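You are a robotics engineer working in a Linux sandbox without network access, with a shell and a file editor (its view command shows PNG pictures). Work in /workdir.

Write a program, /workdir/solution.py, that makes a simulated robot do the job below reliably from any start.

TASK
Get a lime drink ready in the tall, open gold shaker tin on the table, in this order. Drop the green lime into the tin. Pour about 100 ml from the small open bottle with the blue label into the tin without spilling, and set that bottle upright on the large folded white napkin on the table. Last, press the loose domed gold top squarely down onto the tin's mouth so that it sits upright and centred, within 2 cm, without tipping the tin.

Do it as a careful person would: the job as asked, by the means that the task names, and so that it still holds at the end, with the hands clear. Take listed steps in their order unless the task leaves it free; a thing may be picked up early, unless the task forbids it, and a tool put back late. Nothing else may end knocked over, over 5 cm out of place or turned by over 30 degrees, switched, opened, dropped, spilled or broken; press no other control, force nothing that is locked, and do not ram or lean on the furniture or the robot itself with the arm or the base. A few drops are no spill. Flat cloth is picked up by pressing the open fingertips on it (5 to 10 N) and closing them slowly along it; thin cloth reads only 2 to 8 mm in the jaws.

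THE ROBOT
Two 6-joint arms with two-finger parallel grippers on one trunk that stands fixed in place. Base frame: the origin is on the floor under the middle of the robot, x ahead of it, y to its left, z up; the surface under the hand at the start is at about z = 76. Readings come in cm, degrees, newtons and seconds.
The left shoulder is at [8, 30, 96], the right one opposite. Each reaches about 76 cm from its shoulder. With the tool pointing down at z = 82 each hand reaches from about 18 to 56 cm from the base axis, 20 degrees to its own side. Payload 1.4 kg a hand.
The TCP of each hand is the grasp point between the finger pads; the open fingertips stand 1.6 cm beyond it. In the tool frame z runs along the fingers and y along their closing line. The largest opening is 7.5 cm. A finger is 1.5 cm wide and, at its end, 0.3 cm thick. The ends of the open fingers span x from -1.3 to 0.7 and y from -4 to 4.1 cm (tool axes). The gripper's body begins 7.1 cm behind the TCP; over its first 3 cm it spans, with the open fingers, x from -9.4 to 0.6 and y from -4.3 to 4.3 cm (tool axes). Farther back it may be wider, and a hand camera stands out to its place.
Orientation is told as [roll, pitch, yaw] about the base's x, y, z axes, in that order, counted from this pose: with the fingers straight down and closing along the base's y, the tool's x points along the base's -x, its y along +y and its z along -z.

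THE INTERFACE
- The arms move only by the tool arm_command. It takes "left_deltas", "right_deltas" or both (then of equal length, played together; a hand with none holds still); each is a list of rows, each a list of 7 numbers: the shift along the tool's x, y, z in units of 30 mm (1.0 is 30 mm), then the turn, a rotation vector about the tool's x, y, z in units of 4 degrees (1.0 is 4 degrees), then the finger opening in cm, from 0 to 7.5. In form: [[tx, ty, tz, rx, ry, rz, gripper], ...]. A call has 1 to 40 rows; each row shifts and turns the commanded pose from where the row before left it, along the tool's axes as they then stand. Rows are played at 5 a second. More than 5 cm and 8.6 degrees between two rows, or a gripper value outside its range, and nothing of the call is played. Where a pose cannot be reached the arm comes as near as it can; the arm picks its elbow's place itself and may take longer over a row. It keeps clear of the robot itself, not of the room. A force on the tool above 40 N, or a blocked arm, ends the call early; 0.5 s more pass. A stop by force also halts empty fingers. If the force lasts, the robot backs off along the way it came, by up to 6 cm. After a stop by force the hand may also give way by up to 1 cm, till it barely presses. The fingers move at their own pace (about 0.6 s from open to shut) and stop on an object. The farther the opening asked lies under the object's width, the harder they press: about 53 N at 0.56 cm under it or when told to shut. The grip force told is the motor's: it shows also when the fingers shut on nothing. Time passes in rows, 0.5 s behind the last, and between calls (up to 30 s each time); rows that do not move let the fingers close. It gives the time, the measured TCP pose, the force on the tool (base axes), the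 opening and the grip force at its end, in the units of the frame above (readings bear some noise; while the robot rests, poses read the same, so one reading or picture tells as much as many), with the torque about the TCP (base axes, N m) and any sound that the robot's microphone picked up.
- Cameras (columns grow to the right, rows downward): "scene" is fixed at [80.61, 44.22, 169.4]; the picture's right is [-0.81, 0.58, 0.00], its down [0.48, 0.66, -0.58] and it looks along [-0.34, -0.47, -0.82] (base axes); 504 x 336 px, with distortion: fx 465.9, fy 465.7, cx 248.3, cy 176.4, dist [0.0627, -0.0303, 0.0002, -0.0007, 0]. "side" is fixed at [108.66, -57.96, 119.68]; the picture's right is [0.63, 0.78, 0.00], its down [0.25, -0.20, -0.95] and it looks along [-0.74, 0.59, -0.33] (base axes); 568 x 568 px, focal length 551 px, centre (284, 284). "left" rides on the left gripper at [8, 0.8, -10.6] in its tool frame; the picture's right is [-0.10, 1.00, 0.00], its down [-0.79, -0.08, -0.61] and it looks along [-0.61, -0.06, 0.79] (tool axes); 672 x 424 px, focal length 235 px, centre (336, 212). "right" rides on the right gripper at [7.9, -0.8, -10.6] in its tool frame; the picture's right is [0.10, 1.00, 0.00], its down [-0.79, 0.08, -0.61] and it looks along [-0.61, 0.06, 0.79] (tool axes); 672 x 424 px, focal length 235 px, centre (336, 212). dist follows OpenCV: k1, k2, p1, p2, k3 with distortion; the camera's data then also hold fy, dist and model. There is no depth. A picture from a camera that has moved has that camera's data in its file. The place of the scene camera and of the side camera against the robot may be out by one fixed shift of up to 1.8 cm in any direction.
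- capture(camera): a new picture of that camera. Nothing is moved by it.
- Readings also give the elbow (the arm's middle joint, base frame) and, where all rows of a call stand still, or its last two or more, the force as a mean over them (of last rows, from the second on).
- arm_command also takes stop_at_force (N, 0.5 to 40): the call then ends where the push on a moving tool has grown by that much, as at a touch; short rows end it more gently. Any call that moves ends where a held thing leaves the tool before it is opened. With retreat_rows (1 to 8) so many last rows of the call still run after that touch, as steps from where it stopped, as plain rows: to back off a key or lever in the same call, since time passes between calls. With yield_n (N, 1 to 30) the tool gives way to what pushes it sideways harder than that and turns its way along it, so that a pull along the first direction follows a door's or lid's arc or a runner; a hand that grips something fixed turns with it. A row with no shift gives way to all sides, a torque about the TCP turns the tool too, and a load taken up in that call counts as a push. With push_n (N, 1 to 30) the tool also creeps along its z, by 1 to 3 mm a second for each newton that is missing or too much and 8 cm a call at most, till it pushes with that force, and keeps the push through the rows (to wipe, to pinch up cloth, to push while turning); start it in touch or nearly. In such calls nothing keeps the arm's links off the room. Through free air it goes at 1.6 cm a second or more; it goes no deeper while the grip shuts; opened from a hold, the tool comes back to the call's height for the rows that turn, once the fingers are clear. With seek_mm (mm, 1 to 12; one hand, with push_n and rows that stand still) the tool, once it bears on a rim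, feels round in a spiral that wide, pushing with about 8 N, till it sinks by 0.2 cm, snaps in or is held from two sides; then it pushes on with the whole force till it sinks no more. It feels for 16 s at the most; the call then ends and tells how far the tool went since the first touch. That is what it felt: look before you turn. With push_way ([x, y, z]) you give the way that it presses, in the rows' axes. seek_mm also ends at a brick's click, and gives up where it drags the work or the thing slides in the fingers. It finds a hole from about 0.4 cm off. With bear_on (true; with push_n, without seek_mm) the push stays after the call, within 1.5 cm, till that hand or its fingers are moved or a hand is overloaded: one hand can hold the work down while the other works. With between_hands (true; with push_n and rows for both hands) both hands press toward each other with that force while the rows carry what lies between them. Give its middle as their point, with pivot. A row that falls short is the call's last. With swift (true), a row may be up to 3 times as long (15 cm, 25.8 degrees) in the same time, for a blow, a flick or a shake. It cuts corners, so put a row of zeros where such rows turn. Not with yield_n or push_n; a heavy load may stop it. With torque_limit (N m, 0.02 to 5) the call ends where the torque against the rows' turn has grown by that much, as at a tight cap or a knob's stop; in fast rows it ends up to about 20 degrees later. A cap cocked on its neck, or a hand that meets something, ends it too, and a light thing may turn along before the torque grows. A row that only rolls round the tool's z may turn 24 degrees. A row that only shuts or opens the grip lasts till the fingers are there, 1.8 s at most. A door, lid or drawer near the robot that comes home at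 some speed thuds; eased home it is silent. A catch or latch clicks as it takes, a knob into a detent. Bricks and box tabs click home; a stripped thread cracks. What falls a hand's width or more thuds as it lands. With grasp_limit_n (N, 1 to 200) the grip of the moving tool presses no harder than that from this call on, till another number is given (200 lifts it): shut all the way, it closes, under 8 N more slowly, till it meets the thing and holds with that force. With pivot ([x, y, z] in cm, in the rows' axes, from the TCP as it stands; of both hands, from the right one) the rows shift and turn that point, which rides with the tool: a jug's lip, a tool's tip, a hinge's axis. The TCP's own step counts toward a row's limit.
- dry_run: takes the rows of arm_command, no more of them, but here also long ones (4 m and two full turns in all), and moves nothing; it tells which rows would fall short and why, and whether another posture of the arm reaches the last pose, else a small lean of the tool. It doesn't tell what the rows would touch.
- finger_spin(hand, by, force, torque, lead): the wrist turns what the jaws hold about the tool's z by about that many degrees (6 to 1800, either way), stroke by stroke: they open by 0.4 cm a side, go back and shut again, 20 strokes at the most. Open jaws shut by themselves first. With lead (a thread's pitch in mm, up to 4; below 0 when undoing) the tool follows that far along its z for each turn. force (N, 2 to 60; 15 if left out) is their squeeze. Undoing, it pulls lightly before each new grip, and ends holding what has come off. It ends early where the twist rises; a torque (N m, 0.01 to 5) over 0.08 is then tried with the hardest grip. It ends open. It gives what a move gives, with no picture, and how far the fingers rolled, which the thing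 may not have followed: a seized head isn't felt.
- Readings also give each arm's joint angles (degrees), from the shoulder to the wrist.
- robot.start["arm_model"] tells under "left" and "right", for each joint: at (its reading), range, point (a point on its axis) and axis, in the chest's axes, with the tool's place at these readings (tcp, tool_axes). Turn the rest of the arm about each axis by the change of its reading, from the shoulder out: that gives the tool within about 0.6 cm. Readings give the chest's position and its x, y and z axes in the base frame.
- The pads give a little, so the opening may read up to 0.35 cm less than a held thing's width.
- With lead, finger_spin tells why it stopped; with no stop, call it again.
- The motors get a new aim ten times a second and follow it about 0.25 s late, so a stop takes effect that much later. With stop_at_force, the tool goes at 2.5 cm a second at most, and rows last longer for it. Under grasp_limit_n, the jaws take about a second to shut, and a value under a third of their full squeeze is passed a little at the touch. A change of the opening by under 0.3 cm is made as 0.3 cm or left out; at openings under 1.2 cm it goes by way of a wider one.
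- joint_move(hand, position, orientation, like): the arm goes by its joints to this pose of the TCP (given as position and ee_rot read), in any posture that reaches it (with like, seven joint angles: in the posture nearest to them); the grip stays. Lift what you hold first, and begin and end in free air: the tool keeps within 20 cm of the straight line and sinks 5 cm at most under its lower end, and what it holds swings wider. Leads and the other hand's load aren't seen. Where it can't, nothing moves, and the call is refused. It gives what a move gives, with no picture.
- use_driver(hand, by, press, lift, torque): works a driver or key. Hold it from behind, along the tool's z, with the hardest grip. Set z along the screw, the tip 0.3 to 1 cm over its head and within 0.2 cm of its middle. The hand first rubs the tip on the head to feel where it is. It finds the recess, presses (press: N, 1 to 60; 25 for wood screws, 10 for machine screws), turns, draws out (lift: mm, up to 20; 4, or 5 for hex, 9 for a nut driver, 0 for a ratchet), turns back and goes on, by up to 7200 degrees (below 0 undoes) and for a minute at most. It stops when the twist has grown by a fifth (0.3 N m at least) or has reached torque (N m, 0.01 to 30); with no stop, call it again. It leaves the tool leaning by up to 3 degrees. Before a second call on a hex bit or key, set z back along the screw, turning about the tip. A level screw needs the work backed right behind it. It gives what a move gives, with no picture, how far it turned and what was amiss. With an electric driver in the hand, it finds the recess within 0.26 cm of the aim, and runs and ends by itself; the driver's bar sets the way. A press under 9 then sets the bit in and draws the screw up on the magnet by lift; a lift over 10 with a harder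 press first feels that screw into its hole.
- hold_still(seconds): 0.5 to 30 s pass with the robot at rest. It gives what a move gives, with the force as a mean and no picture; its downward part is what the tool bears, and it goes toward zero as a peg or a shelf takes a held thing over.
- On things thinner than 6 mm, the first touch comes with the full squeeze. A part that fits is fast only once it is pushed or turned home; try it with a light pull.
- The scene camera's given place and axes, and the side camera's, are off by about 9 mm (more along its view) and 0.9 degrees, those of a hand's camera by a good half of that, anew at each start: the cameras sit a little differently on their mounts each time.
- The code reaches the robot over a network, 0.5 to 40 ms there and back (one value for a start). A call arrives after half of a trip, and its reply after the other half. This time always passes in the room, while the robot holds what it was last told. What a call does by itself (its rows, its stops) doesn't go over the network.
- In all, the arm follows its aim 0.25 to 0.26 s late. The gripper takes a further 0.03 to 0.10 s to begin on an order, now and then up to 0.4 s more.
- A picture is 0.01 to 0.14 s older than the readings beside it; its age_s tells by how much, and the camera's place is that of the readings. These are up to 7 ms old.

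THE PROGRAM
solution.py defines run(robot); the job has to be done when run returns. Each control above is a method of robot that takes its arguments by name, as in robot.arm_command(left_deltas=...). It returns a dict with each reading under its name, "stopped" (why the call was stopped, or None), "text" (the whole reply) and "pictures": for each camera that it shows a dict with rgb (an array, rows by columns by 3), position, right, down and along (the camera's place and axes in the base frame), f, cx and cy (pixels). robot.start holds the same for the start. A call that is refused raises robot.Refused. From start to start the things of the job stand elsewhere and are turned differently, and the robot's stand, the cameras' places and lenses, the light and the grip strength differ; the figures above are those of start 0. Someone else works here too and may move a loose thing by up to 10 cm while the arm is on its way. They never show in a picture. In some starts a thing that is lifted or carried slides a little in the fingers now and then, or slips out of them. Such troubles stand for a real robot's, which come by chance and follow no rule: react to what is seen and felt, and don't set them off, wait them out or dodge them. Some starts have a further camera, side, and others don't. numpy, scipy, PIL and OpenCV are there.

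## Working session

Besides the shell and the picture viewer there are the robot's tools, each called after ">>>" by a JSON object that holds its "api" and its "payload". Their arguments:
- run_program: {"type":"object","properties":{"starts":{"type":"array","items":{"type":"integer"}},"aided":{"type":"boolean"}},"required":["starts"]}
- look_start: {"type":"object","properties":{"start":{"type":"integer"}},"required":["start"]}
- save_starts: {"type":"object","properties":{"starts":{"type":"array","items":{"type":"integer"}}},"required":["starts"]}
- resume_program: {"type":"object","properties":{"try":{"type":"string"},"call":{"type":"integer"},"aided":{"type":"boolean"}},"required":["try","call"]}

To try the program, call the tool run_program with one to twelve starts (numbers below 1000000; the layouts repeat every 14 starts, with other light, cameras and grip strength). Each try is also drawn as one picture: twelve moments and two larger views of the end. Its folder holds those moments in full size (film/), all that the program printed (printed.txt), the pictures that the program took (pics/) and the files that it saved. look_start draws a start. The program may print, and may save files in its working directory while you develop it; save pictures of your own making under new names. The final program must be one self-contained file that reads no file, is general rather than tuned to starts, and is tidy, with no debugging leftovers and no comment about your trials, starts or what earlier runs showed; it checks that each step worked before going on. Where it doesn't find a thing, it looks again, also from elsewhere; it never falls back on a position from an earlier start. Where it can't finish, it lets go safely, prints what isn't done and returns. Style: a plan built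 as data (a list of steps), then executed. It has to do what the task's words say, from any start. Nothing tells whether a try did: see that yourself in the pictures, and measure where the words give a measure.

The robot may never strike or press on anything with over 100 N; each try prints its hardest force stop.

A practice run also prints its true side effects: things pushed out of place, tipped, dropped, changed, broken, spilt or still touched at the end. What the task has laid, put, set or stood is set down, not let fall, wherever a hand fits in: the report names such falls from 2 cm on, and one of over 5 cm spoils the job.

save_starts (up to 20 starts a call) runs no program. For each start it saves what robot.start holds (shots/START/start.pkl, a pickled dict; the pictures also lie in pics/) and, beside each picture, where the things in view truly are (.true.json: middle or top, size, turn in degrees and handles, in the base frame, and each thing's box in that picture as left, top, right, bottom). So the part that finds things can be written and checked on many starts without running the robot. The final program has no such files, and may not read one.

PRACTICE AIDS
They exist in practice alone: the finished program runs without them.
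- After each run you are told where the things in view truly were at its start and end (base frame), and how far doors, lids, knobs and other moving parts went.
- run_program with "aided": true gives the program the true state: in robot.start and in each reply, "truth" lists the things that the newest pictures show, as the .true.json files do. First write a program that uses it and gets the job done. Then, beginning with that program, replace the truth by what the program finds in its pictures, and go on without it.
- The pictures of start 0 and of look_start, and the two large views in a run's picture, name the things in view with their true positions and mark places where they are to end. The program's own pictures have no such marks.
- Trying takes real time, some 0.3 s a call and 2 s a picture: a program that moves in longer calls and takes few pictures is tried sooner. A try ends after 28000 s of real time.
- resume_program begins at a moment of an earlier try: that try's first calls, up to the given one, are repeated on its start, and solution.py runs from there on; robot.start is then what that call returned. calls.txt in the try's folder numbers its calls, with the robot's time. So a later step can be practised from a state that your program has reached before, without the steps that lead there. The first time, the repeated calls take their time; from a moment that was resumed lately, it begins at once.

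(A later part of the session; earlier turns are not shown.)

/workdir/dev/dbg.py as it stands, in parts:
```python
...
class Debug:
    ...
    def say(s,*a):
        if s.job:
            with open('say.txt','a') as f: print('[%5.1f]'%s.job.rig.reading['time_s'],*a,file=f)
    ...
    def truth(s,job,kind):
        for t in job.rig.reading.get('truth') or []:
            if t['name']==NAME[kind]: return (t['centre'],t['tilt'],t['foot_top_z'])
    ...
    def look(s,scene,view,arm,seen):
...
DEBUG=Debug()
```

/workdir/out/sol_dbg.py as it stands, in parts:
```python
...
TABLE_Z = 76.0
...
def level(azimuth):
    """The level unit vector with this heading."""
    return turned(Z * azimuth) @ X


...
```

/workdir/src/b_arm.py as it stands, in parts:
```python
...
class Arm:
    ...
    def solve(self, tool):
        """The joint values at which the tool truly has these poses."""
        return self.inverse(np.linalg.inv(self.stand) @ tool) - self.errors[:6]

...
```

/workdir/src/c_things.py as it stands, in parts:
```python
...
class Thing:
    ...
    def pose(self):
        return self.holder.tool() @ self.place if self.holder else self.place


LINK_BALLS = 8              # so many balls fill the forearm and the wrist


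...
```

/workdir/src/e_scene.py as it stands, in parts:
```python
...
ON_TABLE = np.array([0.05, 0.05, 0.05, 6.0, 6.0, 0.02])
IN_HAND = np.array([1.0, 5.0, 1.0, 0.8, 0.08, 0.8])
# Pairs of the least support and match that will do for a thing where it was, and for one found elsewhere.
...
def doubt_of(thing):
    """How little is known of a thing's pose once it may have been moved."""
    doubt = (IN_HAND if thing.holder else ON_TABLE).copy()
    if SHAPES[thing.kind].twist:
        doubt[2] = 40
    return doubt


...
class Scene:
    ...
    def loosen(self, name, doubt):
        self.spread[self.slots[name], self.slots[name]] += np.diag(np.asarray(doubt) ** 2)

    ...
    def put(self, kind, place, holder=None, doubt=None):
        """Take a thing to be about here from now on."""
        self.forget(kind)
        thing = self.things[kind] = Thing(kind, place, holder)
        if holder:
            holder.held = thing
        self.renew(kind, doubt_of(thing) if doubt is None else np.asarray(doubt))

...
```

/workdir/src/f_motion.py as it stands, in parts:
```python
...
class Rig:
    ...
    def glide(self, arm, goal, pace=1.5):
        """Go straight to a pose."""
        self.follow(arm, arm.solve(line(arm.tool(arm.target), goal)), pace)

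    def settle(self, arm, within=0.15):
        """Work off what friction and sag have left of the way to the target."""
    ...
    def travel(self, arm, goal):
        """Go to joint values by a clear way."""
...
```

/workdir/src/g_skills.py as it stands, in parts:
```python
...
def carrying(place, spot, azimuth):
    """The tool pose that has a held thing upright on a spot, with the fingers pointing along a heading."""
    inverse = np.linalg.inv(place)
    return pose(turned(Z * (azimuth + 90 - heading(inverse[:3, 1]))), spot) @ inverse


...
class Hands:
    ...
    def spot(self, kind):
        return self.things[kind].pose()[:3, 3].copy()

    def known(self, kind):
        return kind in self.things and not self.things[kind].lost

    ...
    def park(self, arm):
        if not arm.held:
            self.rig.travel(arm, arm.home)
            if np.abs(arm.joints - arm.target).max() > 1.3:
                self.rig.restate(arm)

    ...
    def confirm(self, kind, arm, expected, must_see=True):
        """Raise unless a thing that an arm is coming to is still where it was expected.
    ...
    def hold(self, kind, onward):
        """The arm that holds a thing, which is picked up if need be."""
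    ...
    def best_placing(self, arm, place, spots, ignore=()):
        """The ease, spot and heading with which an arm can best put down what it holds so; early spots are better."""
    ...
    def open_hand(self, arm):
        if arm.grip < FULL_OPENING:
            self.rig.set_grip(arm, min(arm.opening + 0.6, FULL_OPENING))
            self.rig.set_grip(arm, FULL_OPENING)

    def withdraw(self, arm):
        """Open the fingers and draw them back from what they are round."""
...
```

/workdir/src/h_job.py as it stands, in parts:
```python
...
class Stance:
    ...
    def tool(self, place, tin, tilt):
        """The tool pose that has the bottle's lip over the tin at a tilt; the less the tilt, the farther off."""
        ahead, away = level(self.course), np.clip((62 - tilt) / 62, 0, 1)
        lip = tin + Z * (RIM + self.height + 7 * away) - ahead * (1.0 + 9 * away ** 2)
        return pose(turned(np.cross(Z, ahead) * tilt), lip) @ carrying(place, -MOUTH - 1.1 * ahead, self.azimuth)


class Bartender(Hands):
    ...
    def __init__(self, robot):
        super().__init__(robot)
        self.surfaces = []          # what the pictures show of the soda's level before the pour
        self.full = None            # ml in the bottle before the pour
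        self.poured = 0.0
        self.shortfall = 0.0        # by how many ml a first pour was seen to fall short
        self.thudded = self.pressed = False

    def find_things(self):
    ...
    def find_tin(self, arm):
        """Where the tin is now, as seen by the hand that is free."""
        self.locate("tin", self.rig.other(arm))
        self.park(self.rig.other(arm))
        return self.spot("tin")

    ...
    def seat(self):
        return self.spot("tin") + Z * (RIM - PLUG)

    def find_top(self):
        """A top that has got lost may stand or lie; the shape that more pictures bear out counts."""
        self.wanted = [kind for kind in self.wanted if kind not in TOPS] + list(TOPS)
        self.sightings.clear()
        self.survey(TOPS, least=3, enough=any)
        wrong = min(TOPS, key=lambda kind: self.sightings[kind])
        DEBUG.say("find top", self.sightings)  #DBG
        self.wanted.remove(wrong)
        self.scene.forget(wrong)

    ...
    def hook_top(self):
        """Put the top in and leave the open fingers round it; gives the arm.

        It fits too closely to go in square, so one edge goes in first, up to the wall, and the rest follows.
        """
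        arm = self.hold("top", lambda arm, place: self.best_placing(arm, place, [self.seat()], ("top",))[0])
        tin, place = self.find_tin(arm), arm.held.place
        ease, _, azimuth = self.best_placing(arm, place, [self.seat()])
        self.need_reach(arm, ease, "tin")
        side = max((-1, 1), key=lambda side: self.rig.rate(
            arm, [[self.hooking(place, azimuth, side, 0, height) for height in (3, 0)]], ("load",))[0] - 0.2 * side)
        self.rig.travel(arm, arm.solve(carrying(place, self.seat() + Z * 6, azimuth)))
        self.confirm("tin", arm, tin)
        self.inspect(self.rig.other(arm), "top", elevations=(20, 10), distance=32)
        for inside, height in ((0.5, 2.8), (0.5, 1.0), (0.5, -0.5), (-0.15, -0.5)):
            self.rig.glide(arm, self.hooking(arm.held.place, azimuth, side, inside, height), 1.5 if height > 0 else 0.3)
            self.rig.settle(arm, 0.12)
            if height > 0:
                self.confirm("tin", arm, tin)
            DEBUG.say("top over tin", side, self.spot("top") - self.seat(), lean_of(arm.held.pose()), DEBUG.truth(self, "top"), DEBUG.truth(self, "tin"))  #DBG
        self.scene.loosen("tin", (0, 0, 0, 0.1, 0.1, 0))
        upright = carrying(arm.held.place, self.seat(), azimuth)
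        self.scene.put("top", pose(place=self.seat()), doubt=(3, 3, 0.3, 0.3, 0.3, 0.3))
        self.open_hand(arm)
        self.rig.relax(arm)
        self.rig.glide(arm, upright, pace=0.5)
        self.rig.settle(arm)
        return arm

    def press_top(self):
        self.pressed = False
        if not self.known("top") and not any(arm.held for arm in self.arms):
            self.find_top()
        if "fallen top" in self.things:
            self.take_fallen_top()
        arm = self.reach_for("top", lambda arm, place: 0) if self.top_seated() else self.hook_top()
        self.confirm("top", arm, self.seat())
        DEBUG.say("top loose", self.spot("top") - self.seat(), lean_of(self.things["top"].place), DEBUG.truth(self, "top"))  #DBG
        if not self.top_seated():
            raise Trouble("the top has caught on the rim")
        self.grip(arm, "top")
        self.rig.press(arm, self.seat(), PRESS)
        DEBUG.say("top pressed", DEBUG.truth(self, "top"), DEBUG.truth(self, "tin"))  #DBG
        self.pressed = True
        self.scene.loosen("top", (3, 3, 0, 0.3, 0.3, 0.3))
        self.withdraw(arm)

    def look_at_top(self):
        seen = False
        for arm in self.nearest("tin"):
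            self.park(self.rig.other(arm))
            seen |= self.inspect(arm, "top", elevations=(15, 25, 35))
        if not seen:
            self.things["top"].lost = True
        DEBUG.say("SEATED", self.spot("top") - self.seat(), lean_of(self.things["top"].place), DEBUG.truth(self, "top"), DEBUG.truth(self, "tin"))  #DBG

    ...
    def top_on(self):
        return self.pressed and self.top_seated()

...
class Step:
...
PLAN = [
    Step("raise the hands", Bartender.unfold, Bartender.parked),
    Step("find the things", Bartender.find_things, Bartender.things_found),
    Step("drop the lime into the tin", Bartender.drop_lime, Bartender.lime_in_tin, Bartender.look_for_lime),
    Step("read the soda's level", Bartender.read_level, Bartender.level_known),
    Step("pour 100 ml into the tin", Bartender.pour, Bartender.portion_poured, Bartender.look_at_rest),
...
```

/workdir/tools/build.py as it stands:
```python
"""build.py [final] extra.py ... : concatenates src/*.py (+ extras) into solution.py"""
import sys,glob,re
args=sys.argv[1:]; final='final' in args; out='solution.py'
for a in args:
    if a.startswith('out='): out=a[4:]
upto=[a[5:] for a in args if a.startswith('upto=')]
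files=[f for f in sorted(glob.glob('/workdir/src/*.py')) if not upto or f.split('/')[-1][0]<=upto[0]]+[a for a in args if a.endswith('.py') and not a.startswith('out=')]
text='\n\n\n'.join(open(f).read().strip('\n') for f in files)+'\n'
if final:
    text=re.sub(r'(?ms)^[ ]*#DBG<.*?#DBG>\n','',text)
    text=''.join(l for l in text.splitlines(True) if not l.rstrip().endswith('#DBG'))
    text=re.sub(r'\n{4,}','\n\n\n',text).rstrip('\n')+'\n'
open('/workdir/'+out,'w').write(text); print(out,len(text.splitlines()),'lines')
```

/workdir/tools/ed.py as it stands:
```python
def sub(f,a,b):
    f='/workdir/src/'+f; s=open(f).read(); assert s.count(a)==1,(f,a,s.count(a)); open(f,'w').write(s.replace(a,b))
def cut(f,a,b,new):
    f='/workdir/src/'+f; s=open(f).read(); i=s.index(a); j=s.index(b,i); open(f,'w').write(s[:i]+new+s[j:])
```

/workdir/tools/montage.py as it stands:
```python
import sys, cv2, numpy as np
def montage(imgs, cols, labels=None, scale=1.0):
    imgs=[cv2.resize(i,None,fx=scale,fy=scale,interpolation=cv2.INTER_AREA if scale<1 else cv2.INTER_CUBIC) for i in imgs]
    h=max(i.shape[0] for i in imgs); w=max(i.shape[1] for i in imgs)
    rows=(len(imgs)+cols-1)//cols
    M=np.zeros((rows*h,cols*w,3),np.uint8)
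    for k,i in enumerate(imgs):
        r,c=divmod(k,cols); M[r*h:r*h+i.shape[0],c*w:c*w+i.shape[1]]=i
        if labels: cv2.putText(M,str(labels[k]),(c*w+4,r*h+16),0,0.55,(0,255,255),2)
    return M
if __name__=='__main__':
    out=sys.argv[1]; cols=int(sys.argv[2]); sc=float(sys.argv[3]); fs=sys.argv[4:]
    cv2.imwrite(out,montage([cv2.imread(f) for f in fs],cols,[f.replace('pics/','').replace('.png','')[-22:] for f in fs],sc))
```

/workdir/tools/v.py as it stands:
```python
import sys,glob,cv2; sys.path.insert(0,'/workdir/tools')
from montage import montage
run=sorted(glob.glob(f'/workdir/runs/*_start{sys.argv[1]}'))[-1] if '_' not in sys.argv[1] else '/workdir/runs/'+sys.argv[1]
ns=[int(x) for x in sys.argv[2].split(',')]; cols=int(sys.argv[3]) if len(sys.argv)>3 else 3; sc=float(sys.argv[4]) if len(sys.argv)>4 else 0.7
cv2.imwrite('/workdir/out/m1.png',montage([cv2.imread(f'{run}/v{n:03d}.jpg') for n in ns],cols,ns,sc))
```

```bash
cd /workdir; python3 tools/v.py 037_start67 79,80,81,82,83,84 2 1.0
```

```text
(no output)
```

View /workdir/out/m1.png

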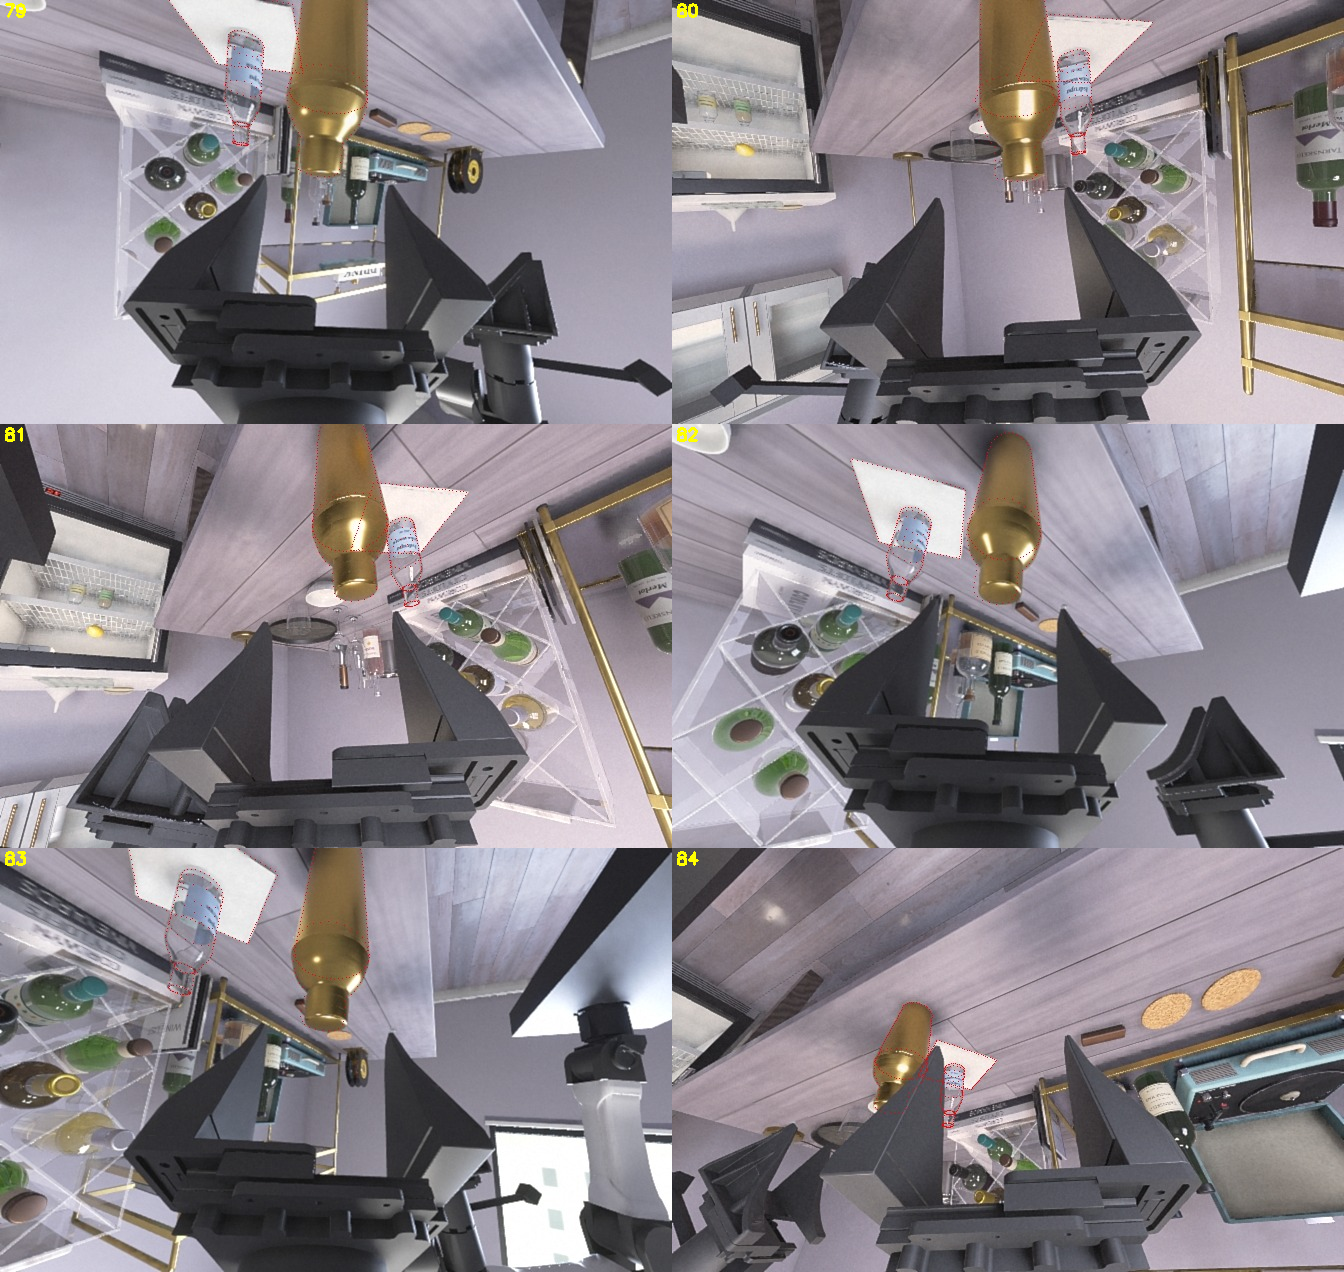

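```bash
cd /workdir; python3 - <<'E'
import cv2,numpy as np
out=[]
for n,(x,y) in ((78,(300,100)),(79,(325,110)),(80,(345,120)),(81,(350,115)),(82,(335,105))):
    im=cv2.imread('runs/037_start67/v%03d.jpg'%n); out.append(cv2.resize(im[max(y-90,0):max(y-90,0)+180,x-65:x+65],None,fx=3,fy=3,interpolation=cv2.INTER_CUBIC))
cv2.imwrite('out/m1.png',np.hstack(out[1:]))
E
grep -n -B12 "top loose" runs/037_start67/say.txt | sed -E 's/np\.float64//g; s/([0-9]\.[0-9]{2})[0-9]+/\1/g' | cut -c1-210 | head -14; cat dev/off.py; ls dev tools
```

```text
98-[255.7] look 71 r nap[ 0.1  0.  -0.1] tin[-0.  -0.1 -0. ] top[-0.  -0.   0.1]/1:2 | 
99-[258.9] look 72 r tin[-0.  -0.1 -0. ] top[-0.  -0.1  0.1]/2:2 | nap 0.33/1.00
100-[263.5] look 73 l top[ 0.1 -0.1  0.1]/8:8 | nap 0.25/0.68 nap 0.35/0.95 bot 0.45/0.67 bot 0.46/0.68 bot 0.44/0.66 bot 0.45/0.56
101-[263.5] look 74 r tin[-0.  -0.1 -0. ] top[ 0.1 -0.1  0.1]/8:8 | top 0.41/0.63 top 0.41/0.63 nap 0.28/0.93 nap 0.33/1.00
102-[263.5] top over tin -1 [ 0.28 -0.24  4.17] 7.98 ([43.9, -4.5, 98.0], 8, [92.6, 103.4]) ([44.2, -4.7, 83.1], 0, [76.0, 90.2])
103-[270.4] look 75 l bot[ 0.1 -0.1  0.1] top[ 0.  0. -0.]/8:8 | nap 0.26/0.58 bot 0.48/0.71 bot 0.48/0.71
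104-[270.4] look 76 r tin[-0.  -0.1 -0. ] top[ 0.  0. -0.]/8:8 | top 0.42/0.73 top 0.40/0.68 nap 0.29/0.97 nap 0.33/1.00
105-[270.4] top over tin -1 [ 0.37 -0.36  2.48] 8.19 ([44.0, -4.7, 96.4], 8, [91.0, 101.8]) ([44.2, -4.7, 83.1], 0, [76.0, 90.2])
106-[278.4] top over tin -1 [ 0.32 -0.31  0.82] 7.98 ([44.0, -4.6, 94.7], 8, [89.3, 100.1]) ([44.2, -4.7, 83.1], 0, [76.0, 90.2])
107-[283.4] top over tin -1 [-0.07  0.16  1.03] 8.08 ([43.6, -4.2, 94.9], 8, [89.5, 100.3]) ([44.2, -4.7, 83.1], 0, [76.0, 90.2])
108-[295.4] look 77 l bot[ 0.2 -0.1  0.1] top[-0.  0. -0.] | nap 0.18/0.24 bot 0.57/0.74 bot 0.57/0.74
109-[295.4] look 78 r  | top 0.17/0.53 top 0.21/0.58 nap 0.28/0.93 nap 0.35/1.00
110:[295.4] top loose [-0.12  0.13 -0.15] 1.28 ([44.2, -4.8, 93.8], 0, [89.2, 98.4])
--
import sys,glob,pickle; sys.path[:0]=['/workdir/tools','/workdir/dev']
from montage import montage
for f in sorted(glob.glob('/workdir/src/*.py'))+['/workdir/dev/dbg.py']:
    exec(compile(open(f).read(),f,'exec'))
class Fake:
    def __init__(s,start): s.start=start
dev:
crops.py
dbg.py
exp1.py
exp10.py
exp11.py
exp12.py
exp13.py
exp14.py
exp2.py
exp3.py
exp4.py
exp5.py
exp6.py
exp7.py
exp8.py
exp9.py
lib0.py
off.py
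plot.py
replay.py
resume.py
sim.py
t1.py
t10.py
t11.py
t12.py
t13.py
t14.py
t15.py
t16.py
t17.py
t18.py
t19.py
t2.py
t20.py
t21.py
t22.py
t23.py
t24.py
t25.py
t26.py
t27.py
t28.py
t29.py
t3.py
t30.py
t31.py
t32.py
t33.py
t34.py
t35.py
t36.py
t37.py
t38.py
t39.py
t4.py
t40.py
t41.py
t5.py
t6.py
t7.py
t8.py
t9.py
vis0.py

tools:
build.py
common.py
ed.py
g.sh
montage.py
v.py
```

View /workdir/out/m1.png

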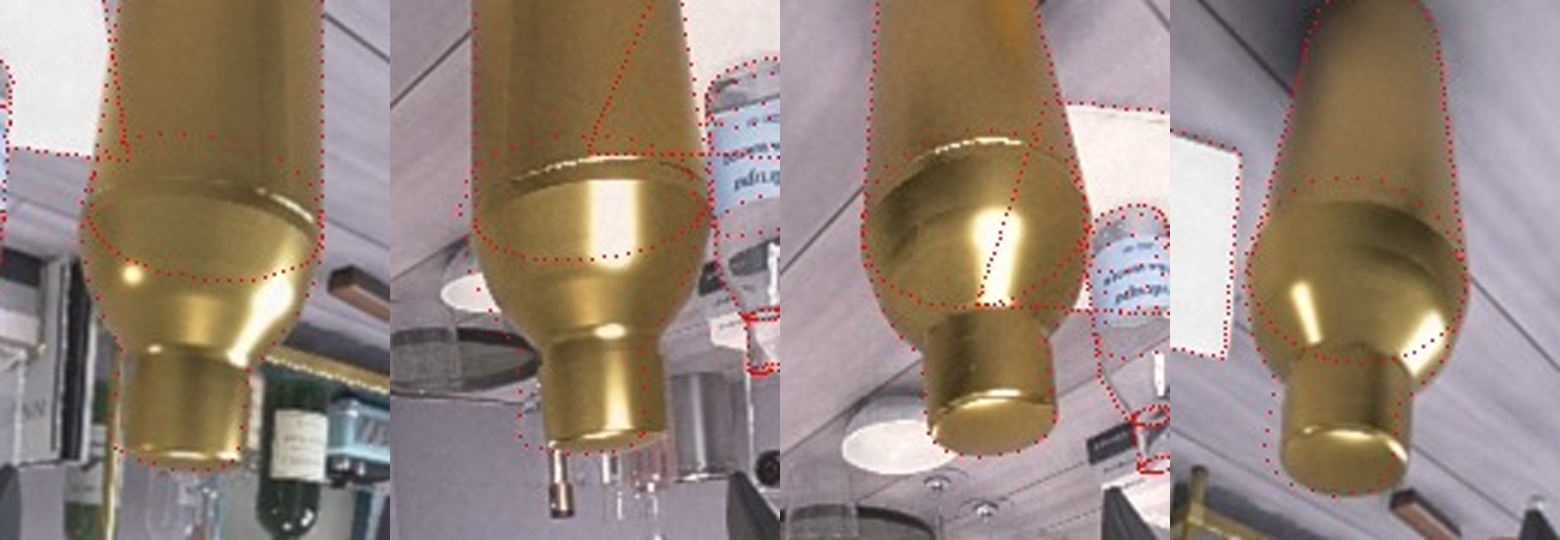

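```bash
cd /workdir; python3 - <<'E'
import sys; sys.path.insert(0,'tools')
from ed import *
sub('c_things.py','''        return self.holder.tool() @ self.place if self.holder else self.place
''','''        return self.holder.tool() @ self.place if self.holder else self.place

    def on_tin(self):
        return self.kind == "top" and not self.holder and self.place[2, 3] > TABLE_Z + 8
''')
sub('e_scene.py','''IN_HAND = ''','''ON_TIN = np.array([8.0, 8.0, 0.05, 0.6, 0.6, 0.6])
IN_HAND = ''')
sub('e_scene.py','''(IN_HAND if thing.holder else ON_TABLE).copy()''','''(IN_HAND if thing.holder else ON_TIN if thing.on_tin() else ON_TABLE).copy()''')
sub('h_job.py','''    def find_top(self):''','''    def expect_top_seated(self):
        self.scene.put("top", pose(place=self.seat()), doubt=(3, 3, 0.3, 0.3, 0.3, 0.3))

    def find_top(self):''')
sub('h_job.py','''        self.scene.put("top", pose(place=self.seat()), doubt=(3, 3, 0.3, 0.3, 0.3, 0.3))
        self.open_hand(arm)''','''        self.expect_top_seated()
        self.open_hand(arm)''')
sub('h_job.py','''        self.pressed = False
        if not self.known("top")''','''        if any(thing.on_tin() for thing in self.things.values()):
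            self.look_at_top()
            if self.top_on():
                return
        self.pressed = False
        if not self.known("top")''')
sub('h_job.py','''        self.scene.loosen("top", (3, 3, 0, 0.3, 0.3, 0.3))
        self.withdraw(arm)

    def look_at_top(self):
        seen = False
''','''        self.withdraw(arm)

    def look_at_top(self):
        """Fit the top anew to views from both sides, beginning from where it should sit."""
        self.expect_top_seated()
        seen = False
''')
sub('h_job.py','''elevations=(15, 25, 35))
        if not seen:
            self.things["top"].lost = True
''','''elevations=(25, 15, 35))
        self.things["top"].lost = not seen
''')
E
cat dev/replay.py dev/resume.py dev/exp12.py; cat runs/037_start67/calls.txt | head -5
```

```text
exec(open('/workdir/dev/off.py').read())
def frames(run):
    """yield (entry, rig, scene, arm, view) for every look of a logged try, in the state after that look"""
    L=pickle.load(open(f'/workdir/runs/{run}/log.pkl','rb')); rig=Rig(Fake(L['start'])); scene=Scene(rig); scene.tried=[]
    def at(e):
        for h,a in rig.arms.items(): a.set_errors(e['errors'][h]); a.joints=a.target=e['joints'][h]; a.opening=e['opening'][h]; a.held=None
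        rig.things.clear()
        for k,(pl,hd) in e['things'].items(): scene.put(k,pl,hd and rig.arms[hd])
        scene.spread=e['spread'].copy(); arm=rig.arms[e['hand']]
        return e,rig,scene,arm,View(e['pic'],arm,rig.arms.values())
    looks={d[1]['n']:d[1] for d in L['data'] if d[0]=='look'}
    for h in rig.arms: at(next(e for e in looks.values() if e['hand']==h))
    return looks,at
def revive(robot,run,n):
    """A Bartender in the state of look n of an earlier try."""
    L=pickle.load(open(f'/workdir/runs/{run}/log.pkl','rb')); now=robot.start
    class R:
        start=L['start']
        def __getattr__(s,k): return getattr(robot,k)
    job=Bartender(R()); DEBUG.begin(job)
    for d in L['data']:
        if d[0]=='move':
            a=job.rig.arms[d[1]]; a.target=d[2][-1]; a.command=a.chain(d[4])[0]; a.load=d[5]; a.trim=d[4]-a.target+a.sag(a.target)
        elif d[1]['n']==n: e=d[1]; break
    for h,a in job.rig.arms.items(): a.set_errors(e['errors'][h]); a.joints=e['joints'][h]; a.opening=e['opening'][h]
    for k,(pl,hd) in e['things'].items(): job.scene.put(k,pl,hd and job.rig.arms[hd])
    job.scene.spread=e['spread']; job.wanted=list(e['things'])
    for d in L['data']:
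        if d[0]=='look' and job.rig.arms[d[1]['hand']].tint is None:
            g=Rig(R()); a=g.arms[d[1]['hand']]; a.joints=d[1]['joints'][a.hand]; View(d[1]['pic'],a,[]); job.rig.arms[a.hand].tint=a.tint
    job.rig.wait(0.5)
    return job
# topple the top on purpose, then run the last step
def _topple(self):
    rng=np.random.default_rng(int(self.rig.robot.start['pictures']['left']['rgb'].sum()))
    arm=self.hold('top',lambda arm,place:0)
    spot=self.taken_from[arm][0]; T=arm.tool(arm.target); top=T@arm.held.place
    for _ in range(300):
        course=rng.uniform(-180,180); R=turned(np.cross(Z,level(course))*65)
        place=pose(R@top[:3,:3],spot+Z*4.4-level(course)*1+np.r_[rng.uniform(-4,4,2),0]); tool=place@np.linalg.inv(arm.held.place)
        if np.isfinite(self.rig.rate(arm,[[shifted(tool,Z*h) for h in (0,4,8)]],('load',),6.0,0.1)[0]): break
    DEBUG.say('top over: course',course)
    self.rig.travel(arm,arm.solve(shifted(tool,Z*8))); self.rig.glide(arm,tool)
    arm.load=np.zeros(3); self.scene.put('top',pose(place=spot)); self.things['top'].lost=True
    self.rig.set_grip(arm,6.0); self.rig.glide(arm,shifted(tool,Z*8)); self.rig.set_grip(arm,7.5); self.park(arm); self.toppled=True
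    self.wanted=[k for k in self.wanted]
PLAN[:] = [PLAN[0], PLAN[1], Step('topple',_topple,lambda s:hasattr(s,'toppled')), PLAN[6], PLAN[7]]
1 2.0 s arm_command
2 4.1 s arm_command
3 6.0 s arm_command
4 8.1 s arm_command
5 8.1 s capture
```

```bash
cd /workdir; cat > dev/exp15.py <<'E'
# leave the top cocked on the rim on purpose, then run the last step
def _cock(self):
    rng=np.random.default_rng(int(self.rig.robot.start['pictures']['left']['rgb'].sum()))
    arm=self.hold('top',lambda arm,place:self.best_placing(arm,place,[self.seat()],('top',))[0])
    self.find_tin(arm); ease,_,az=self.best_placing(arm,arm.held.place,[self.seat()])
    off=level(rng.uniform(0,360))*rng.uniform(0.6,1.3); DEBUG.say('top over: off',off)
    self.rig.travel(arm,arm.solve(carrying(arm.held.place,self.seat()+Z*6,az))); self.confirm('tin',arm,self.spot('tin'))
    self.rig.glide(arm,carrying(arm.held.place,self.seat()+off+Z*2.5,az)); self.rig.settle(arm)
    self.rig.glide(arm,carrying(arm.held.place,self.seat()+off+Z*0.9,az),0.3)
    self.expect_top_seated(); self.withdraw(arm); self.park(arm); self.cocked=self.pressed=True
    self.look(arm); DEBUG.say('top over: truly',DEBUG.truth(self,'top'),DEBUG.truth(self,'tin'))
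    self.look_at_top()
PLAN[:] = [PLAN[0], PLAN[1], Step('cock',_cock,lambda s:hasattr(s,'cocked')), PLAN[6], PLAN[7]]
E
python3 tools/build.py dev/dbg.py dev/exp15.py
```

```text
solution.py 1901 lines
```

>>> {"api": "run_program", "payload": {"starts": [67,62,63,64,68,69], "aided": true}}

```text
start 67: the program ran to its end; ended at 255 s after 167 calls; force stops 0; side effects: none; picture: runs/038_start67/film.png
truly, at the start (base frame, cm): lime middle [41.0, 21.6, 78.3], turned 139.0 degrees; cocktail shaker middle [45.5, 0.6, 83.1], turned -18.0 degrees; soda water bottle middle [39.6, -24.8, 84.1], turned -121.0 degrees; folded napkin middle [63.7, -8.5, 76.3], turned -147.0 degrees; shaker top middle [62.9, 10.5, 80.6], turned -78.0 degrees; record brush middle [69.0, 30.0, 77.1], turned -98.0 degrees; coaster middle [69.0, 44.0, 76.3], turned -80.0 degrees; dip dish middle [67.0, -36.0, 78.0], turned -90.0 degrees; coaster middle [69.0, 56.0, 76.3], turned -90.0 degrees; middle table drawer middle [56.3, 0.0, 63.9], slid to 0.0 (shut 0.0, open 33.0); tumbler middle [68.0, -51.0, 80.6], turned -90.0 degrees
truly, at the end (base frame, cm): lime middle [41.0, 21.6, 78.3], turned 139.0 degrees; cocktail shaker middle [45.2, 0.1, 83.1], turned -6.0 degrees; soda water bottle middle [39.6, -24.8, 84.1], turned -121.0 degrees; folded napkin middle [63.7, -8.5, 76.3], turned -147.0 degrees; shaker top middle [45.2, 0.2, 93.8], turned -87.0 degrees
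truly, parts that move: middle table drawer slides from 0 (shut) to 330 (open) mm: 0 at the start, 0 to 0 on the way, 0 at the end
Could not yet press the top onto the tin: it did not work out.
Could not yet press the top onto the tin: it did not work out.
The drink is ready.

start 62: the program ran to its end; ended at 240 s after 151 calls; force stops 0; side effects: none; picture: runs/038_start62/film.png
truly, at the start (base frame, cm): lime middle [43.6, 9.6, 78.3], turned 62.0 degrees; cocktail shaker middle [45.1, -11.6, 83.1], turned 1.0 degrees; soda water bottle middle [55.7, -10.6, 84.1], turned -56.0 degrees; folded napkin middle [76.6, -17.2, 76.3], turned 11.0 degrees; shaker top middle [56.3, 19.4, 80.6], turned 120.0 degrees; dip dish middle [72.0, -41.0, 78.0], turned -90.0 degrees; record brush middle [74.0, 25.0, 77.1], turned -98.0 degrees; coaster middle [74.0, 39.0, 76.3], turned -80.0 degrees; coaster middle [74.0, 51.0, 76.3], turned -90.0 degrees; tumbler middle [73.0, -56.0, 80.6], turned -90.0 degrees
truly, at the end (base frame, cm): lime middle [43.6, 9.6, 78.3], turned 62.0 degrees; cocktail shaker middle [45.0, -11.6, 83.1], turned 0.0 degrees; soda water bottle middle [55.7, -10.6, 84.1], turned -56.0 degrees; folded napkin middle [76.6, -17.2, 76.3], turned 11.0 degrees; shaker top middle [44.9, -11.5, 93.8], turned 41.0 degrees
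truly, parts that move: middle table drawer slides from 0 (shut) to 330 (open) mm: 0 at the start, 0 to 0 on the way, 0 at the end; left table drawer slides from 0 (shut) to 330 (open) mm: 0 at the start, 0 to 0 on the way, 0 at the end
The drink is ready.

start 63: the program ran to its end; ended at 732 s after 355 calls; force stops 0; side effects: shaker lid was not pressed home; picture: runs/038_start63/film.png
truly, at the start (base frame, cm): lime middle [50.9, 13.1, 78.3], turned -98.0 degrees; cocktail shaker middle [44.9, 0.5, 83.1], turned -84.0 degrees; soda water bottle middle [51.2, -24.8, 84.1], turned 70.0 degrees; folded napkin middle [70.4, -10.9, 76.3], turned 62.0 degrees; shaker top middle [65.3, 8.6, 80.6], turned -88.0 degrees; dip dish middle [67.0, -36.0, 78.0], turned -90.0 degrees; record brush middle [69.0, 30.0, 77.1], turned -98.0 degrees; coaster middle [69.0, 44.0, 76.3], turned -80.0 degrees; tumbler middle [68.0, -51.0, 80.6], turned -90.0 degrees; coaster middle [69.0, 56.0, 76.3], turned -90.0 degrees; wine glass middle [81.0, -46.0, 86.2], turned -90.0 degrees; foil capsule middle [81.9, -17.9, 97.9], turned 90.0 degrees
truly, at the end (base frame, cm): lime middle [50.9, 13.1, 78.3], turned -98.0 degrees; cocktail shaker middle [44.9, 0.5, 83.1], turned -84.0 degrees; soda water bottle middle [51.2, -24.8, 84.1], turned 70.0 degrees; folded napkin middle [70.4, -10.9, 76.3], turned 62.0 degrees; shaker top middle [42.1, 1.4, 92.4], turned -102.0 degrees
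Could not yet press the top onto the tin: the fallen top and the top cannot be found.
Could not yet press the top onto the tin: the fallen top and the top cannot be found.
Could not yet press the top onto the tin: the fallen top and the top cannot be found.
Could not yet press the top onto the tin: the fallen top and the top cannot be found.
Could not yet press the top onto the tin: the fallen top and the top cannot be found.
Could not yet press the top onto the tin: the fallen top and the top cannot be found.
Not done: press the top onto the tin; bring the hands clear.

start 64: the program ran to its end; ended at 275 s after 182 calls; force stops 0; side effects: none; picture: runs/038_start64/film.png
truly, at the start (base frame, cm): lime middle [42.8, 4.9, 78.3], turned 28.0 degrees; cocktail shaker middle [52.0, 5.0, 83.1], turned -90.0 degrees; soda water bottle middle [42.1, -16.6, 84.1], turned 48.0 degrees; folded napkin middle [70.5, -3.1, 76.3], turned -164.0 degrees; shaker top middle [53.4, 26.3, 80.6], turned -127.0 degrees; dip dish middle [67.0, -31.0, 78.0], turned -90.0 degrees; record brush middle [69.0, 35.0, 77.1], turned -98.0 degrees; tumbler middle [68.0, -46.0, 80.6], turned -90.0 degrees; coaster middle [69.0, 49.0, 76.3], turned -80.0 degrees; wine glass middle [81.0, -41.0, 86.2], turned -90.0 degrees; coaster middle [69.0, 61.0, 76.3], turned -90.0 degrees
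truly, at the end (base frame, cm): lime middle [42.8, 4.9, 78.3], turned 28.0 degrees; cocktail shaker middle [51.9, 5.0, 83.1], turned -90.0 degrees; soda water bottle middle [42.1, -16.6, 84.1], turned 48.0 degrees; folded napkin middle [70.5, -3.1, 76.3], turned -164.0 degrees; shaker top middle [52.0, 5.0, 93.8], turned -149.0 degrees
Could not yet press the top onto the tin: the top cannot be seen.
The drink is ready.

start 68: the program ran to its end; ended at 217 s after 142 calls; force stops 0; side effects: none; picture: runs/038_start68/film.png
truly, at the start (base frame, cm): lime middle [47.6, 23.5, 78.3], turned 35.0 degrees; cocktail shaker middle [63.9, -0.4, 83.1], turned -165.0 degrees; soda water bottle middle [49.5, -4.2, 84.1], turned 161.0 degrees; folded napkin middle [69.0, -20.0, 76.3], turned -90.0 degrees; shaker top middle [66.0, 14.2, 80.6], turned 142.0 degrees; dip dish middle [72.0, -36.0, 78.0], turned -90.0 degrees; record brush middle [74.0, 30.0, 77.1], turned -98.0 degrees; coaster middle [74.0, 44.0, 76.3], turned -80.0 degrees; tumbler middle [73.0, -51.0, 80.6], turned -90.0 degrees; right table drawer middle [61.3, -58.7, 63.9], slid to 0.0 (shut 0.0, open 33.0); coaster middle [74.0, 56.0, 76.3], turned -90.0 degrees
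truly, at the end (base frame, cm): lime middle [47.6, 23.5, 78.3], turned 35.0 degrees; cocktail shaker middle [63.9, -0.3, 83.1], turned -165.0 degrees; soda water bottle middle [49.5, -4.2, 84.1], turned 161.0 degrees; folded napkin middle [69.0, -20.0, 76.3], turned -90.0 degrees; shaker top middle [64.0, -0.3, 93.8], turned 126.0 degrees
truly, parts that move: right table drawer slides from 0 (shut) to 330 (open) mm: 0 at the start, 0 to 0 on the way, 0 at the end; middle table drawer slides from 0 (shut) to 330 (open) mm: 0 at the start, 0 to 0 on the way, 0 at the end
The drink is ready.

start 69: the program ran to its end; ended at 242 s after 152 calls; force stops 0; side effects: none; picture: runs/038_start69/film.png
truly, at the start (base frame, cm): lime middle [46.3, 1.1, 78.3], turned -50.0 degrees; cocktail shaker middle [54.8, -16.9, 83.1], turned -38.0 degrees; soda water bottle middle [54.6, -33.0, 84.1], turned 8.0 degrees; folded napkin middle [78.1, -19.0, 76.3], turned 83.0 degrees; shaker top middle [51.1, 18.5, 80.6], turned 154.0 degrees; dip dish middle [72.0, -41.0, 78.0], turned -90.0 degrees; record brush middle [74.0, 25.0, 77.1], turned -98.0 degrees; coaster middle [74.0, 39.0, 76.3], turned -80.0 degrees; tumbler middle [73.0, -56.0, 80.6], turned -90.0 degrees
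truly, at the end (base frame, cm): lime middle [46.3, 1.1, 78.3], turned -50.0 degrees; cocktail shaker middle [54.4, -16.7, 83.1], turned -30.0 degrees; soda water bottle middle [54.6, -33.0, 84.1], turned 8.0 degrees; folded napkin middle [78.1, -19.0, 76.3], turned 83.0 degrees; shaker top middle [54.4, -16.7, 93.8], turned 119.0 degrees
truly, parts that move: middle table drawer slides from 0 (shut) to 330 (open) mm: 0 at the start, 0 to 0 on the way, 0 at the end; left table drawer slides from 0 (shut) to 330 (open) mm: 0 at the start, 0 to 0 on the way, 0 at the end
The drink is ready.
```

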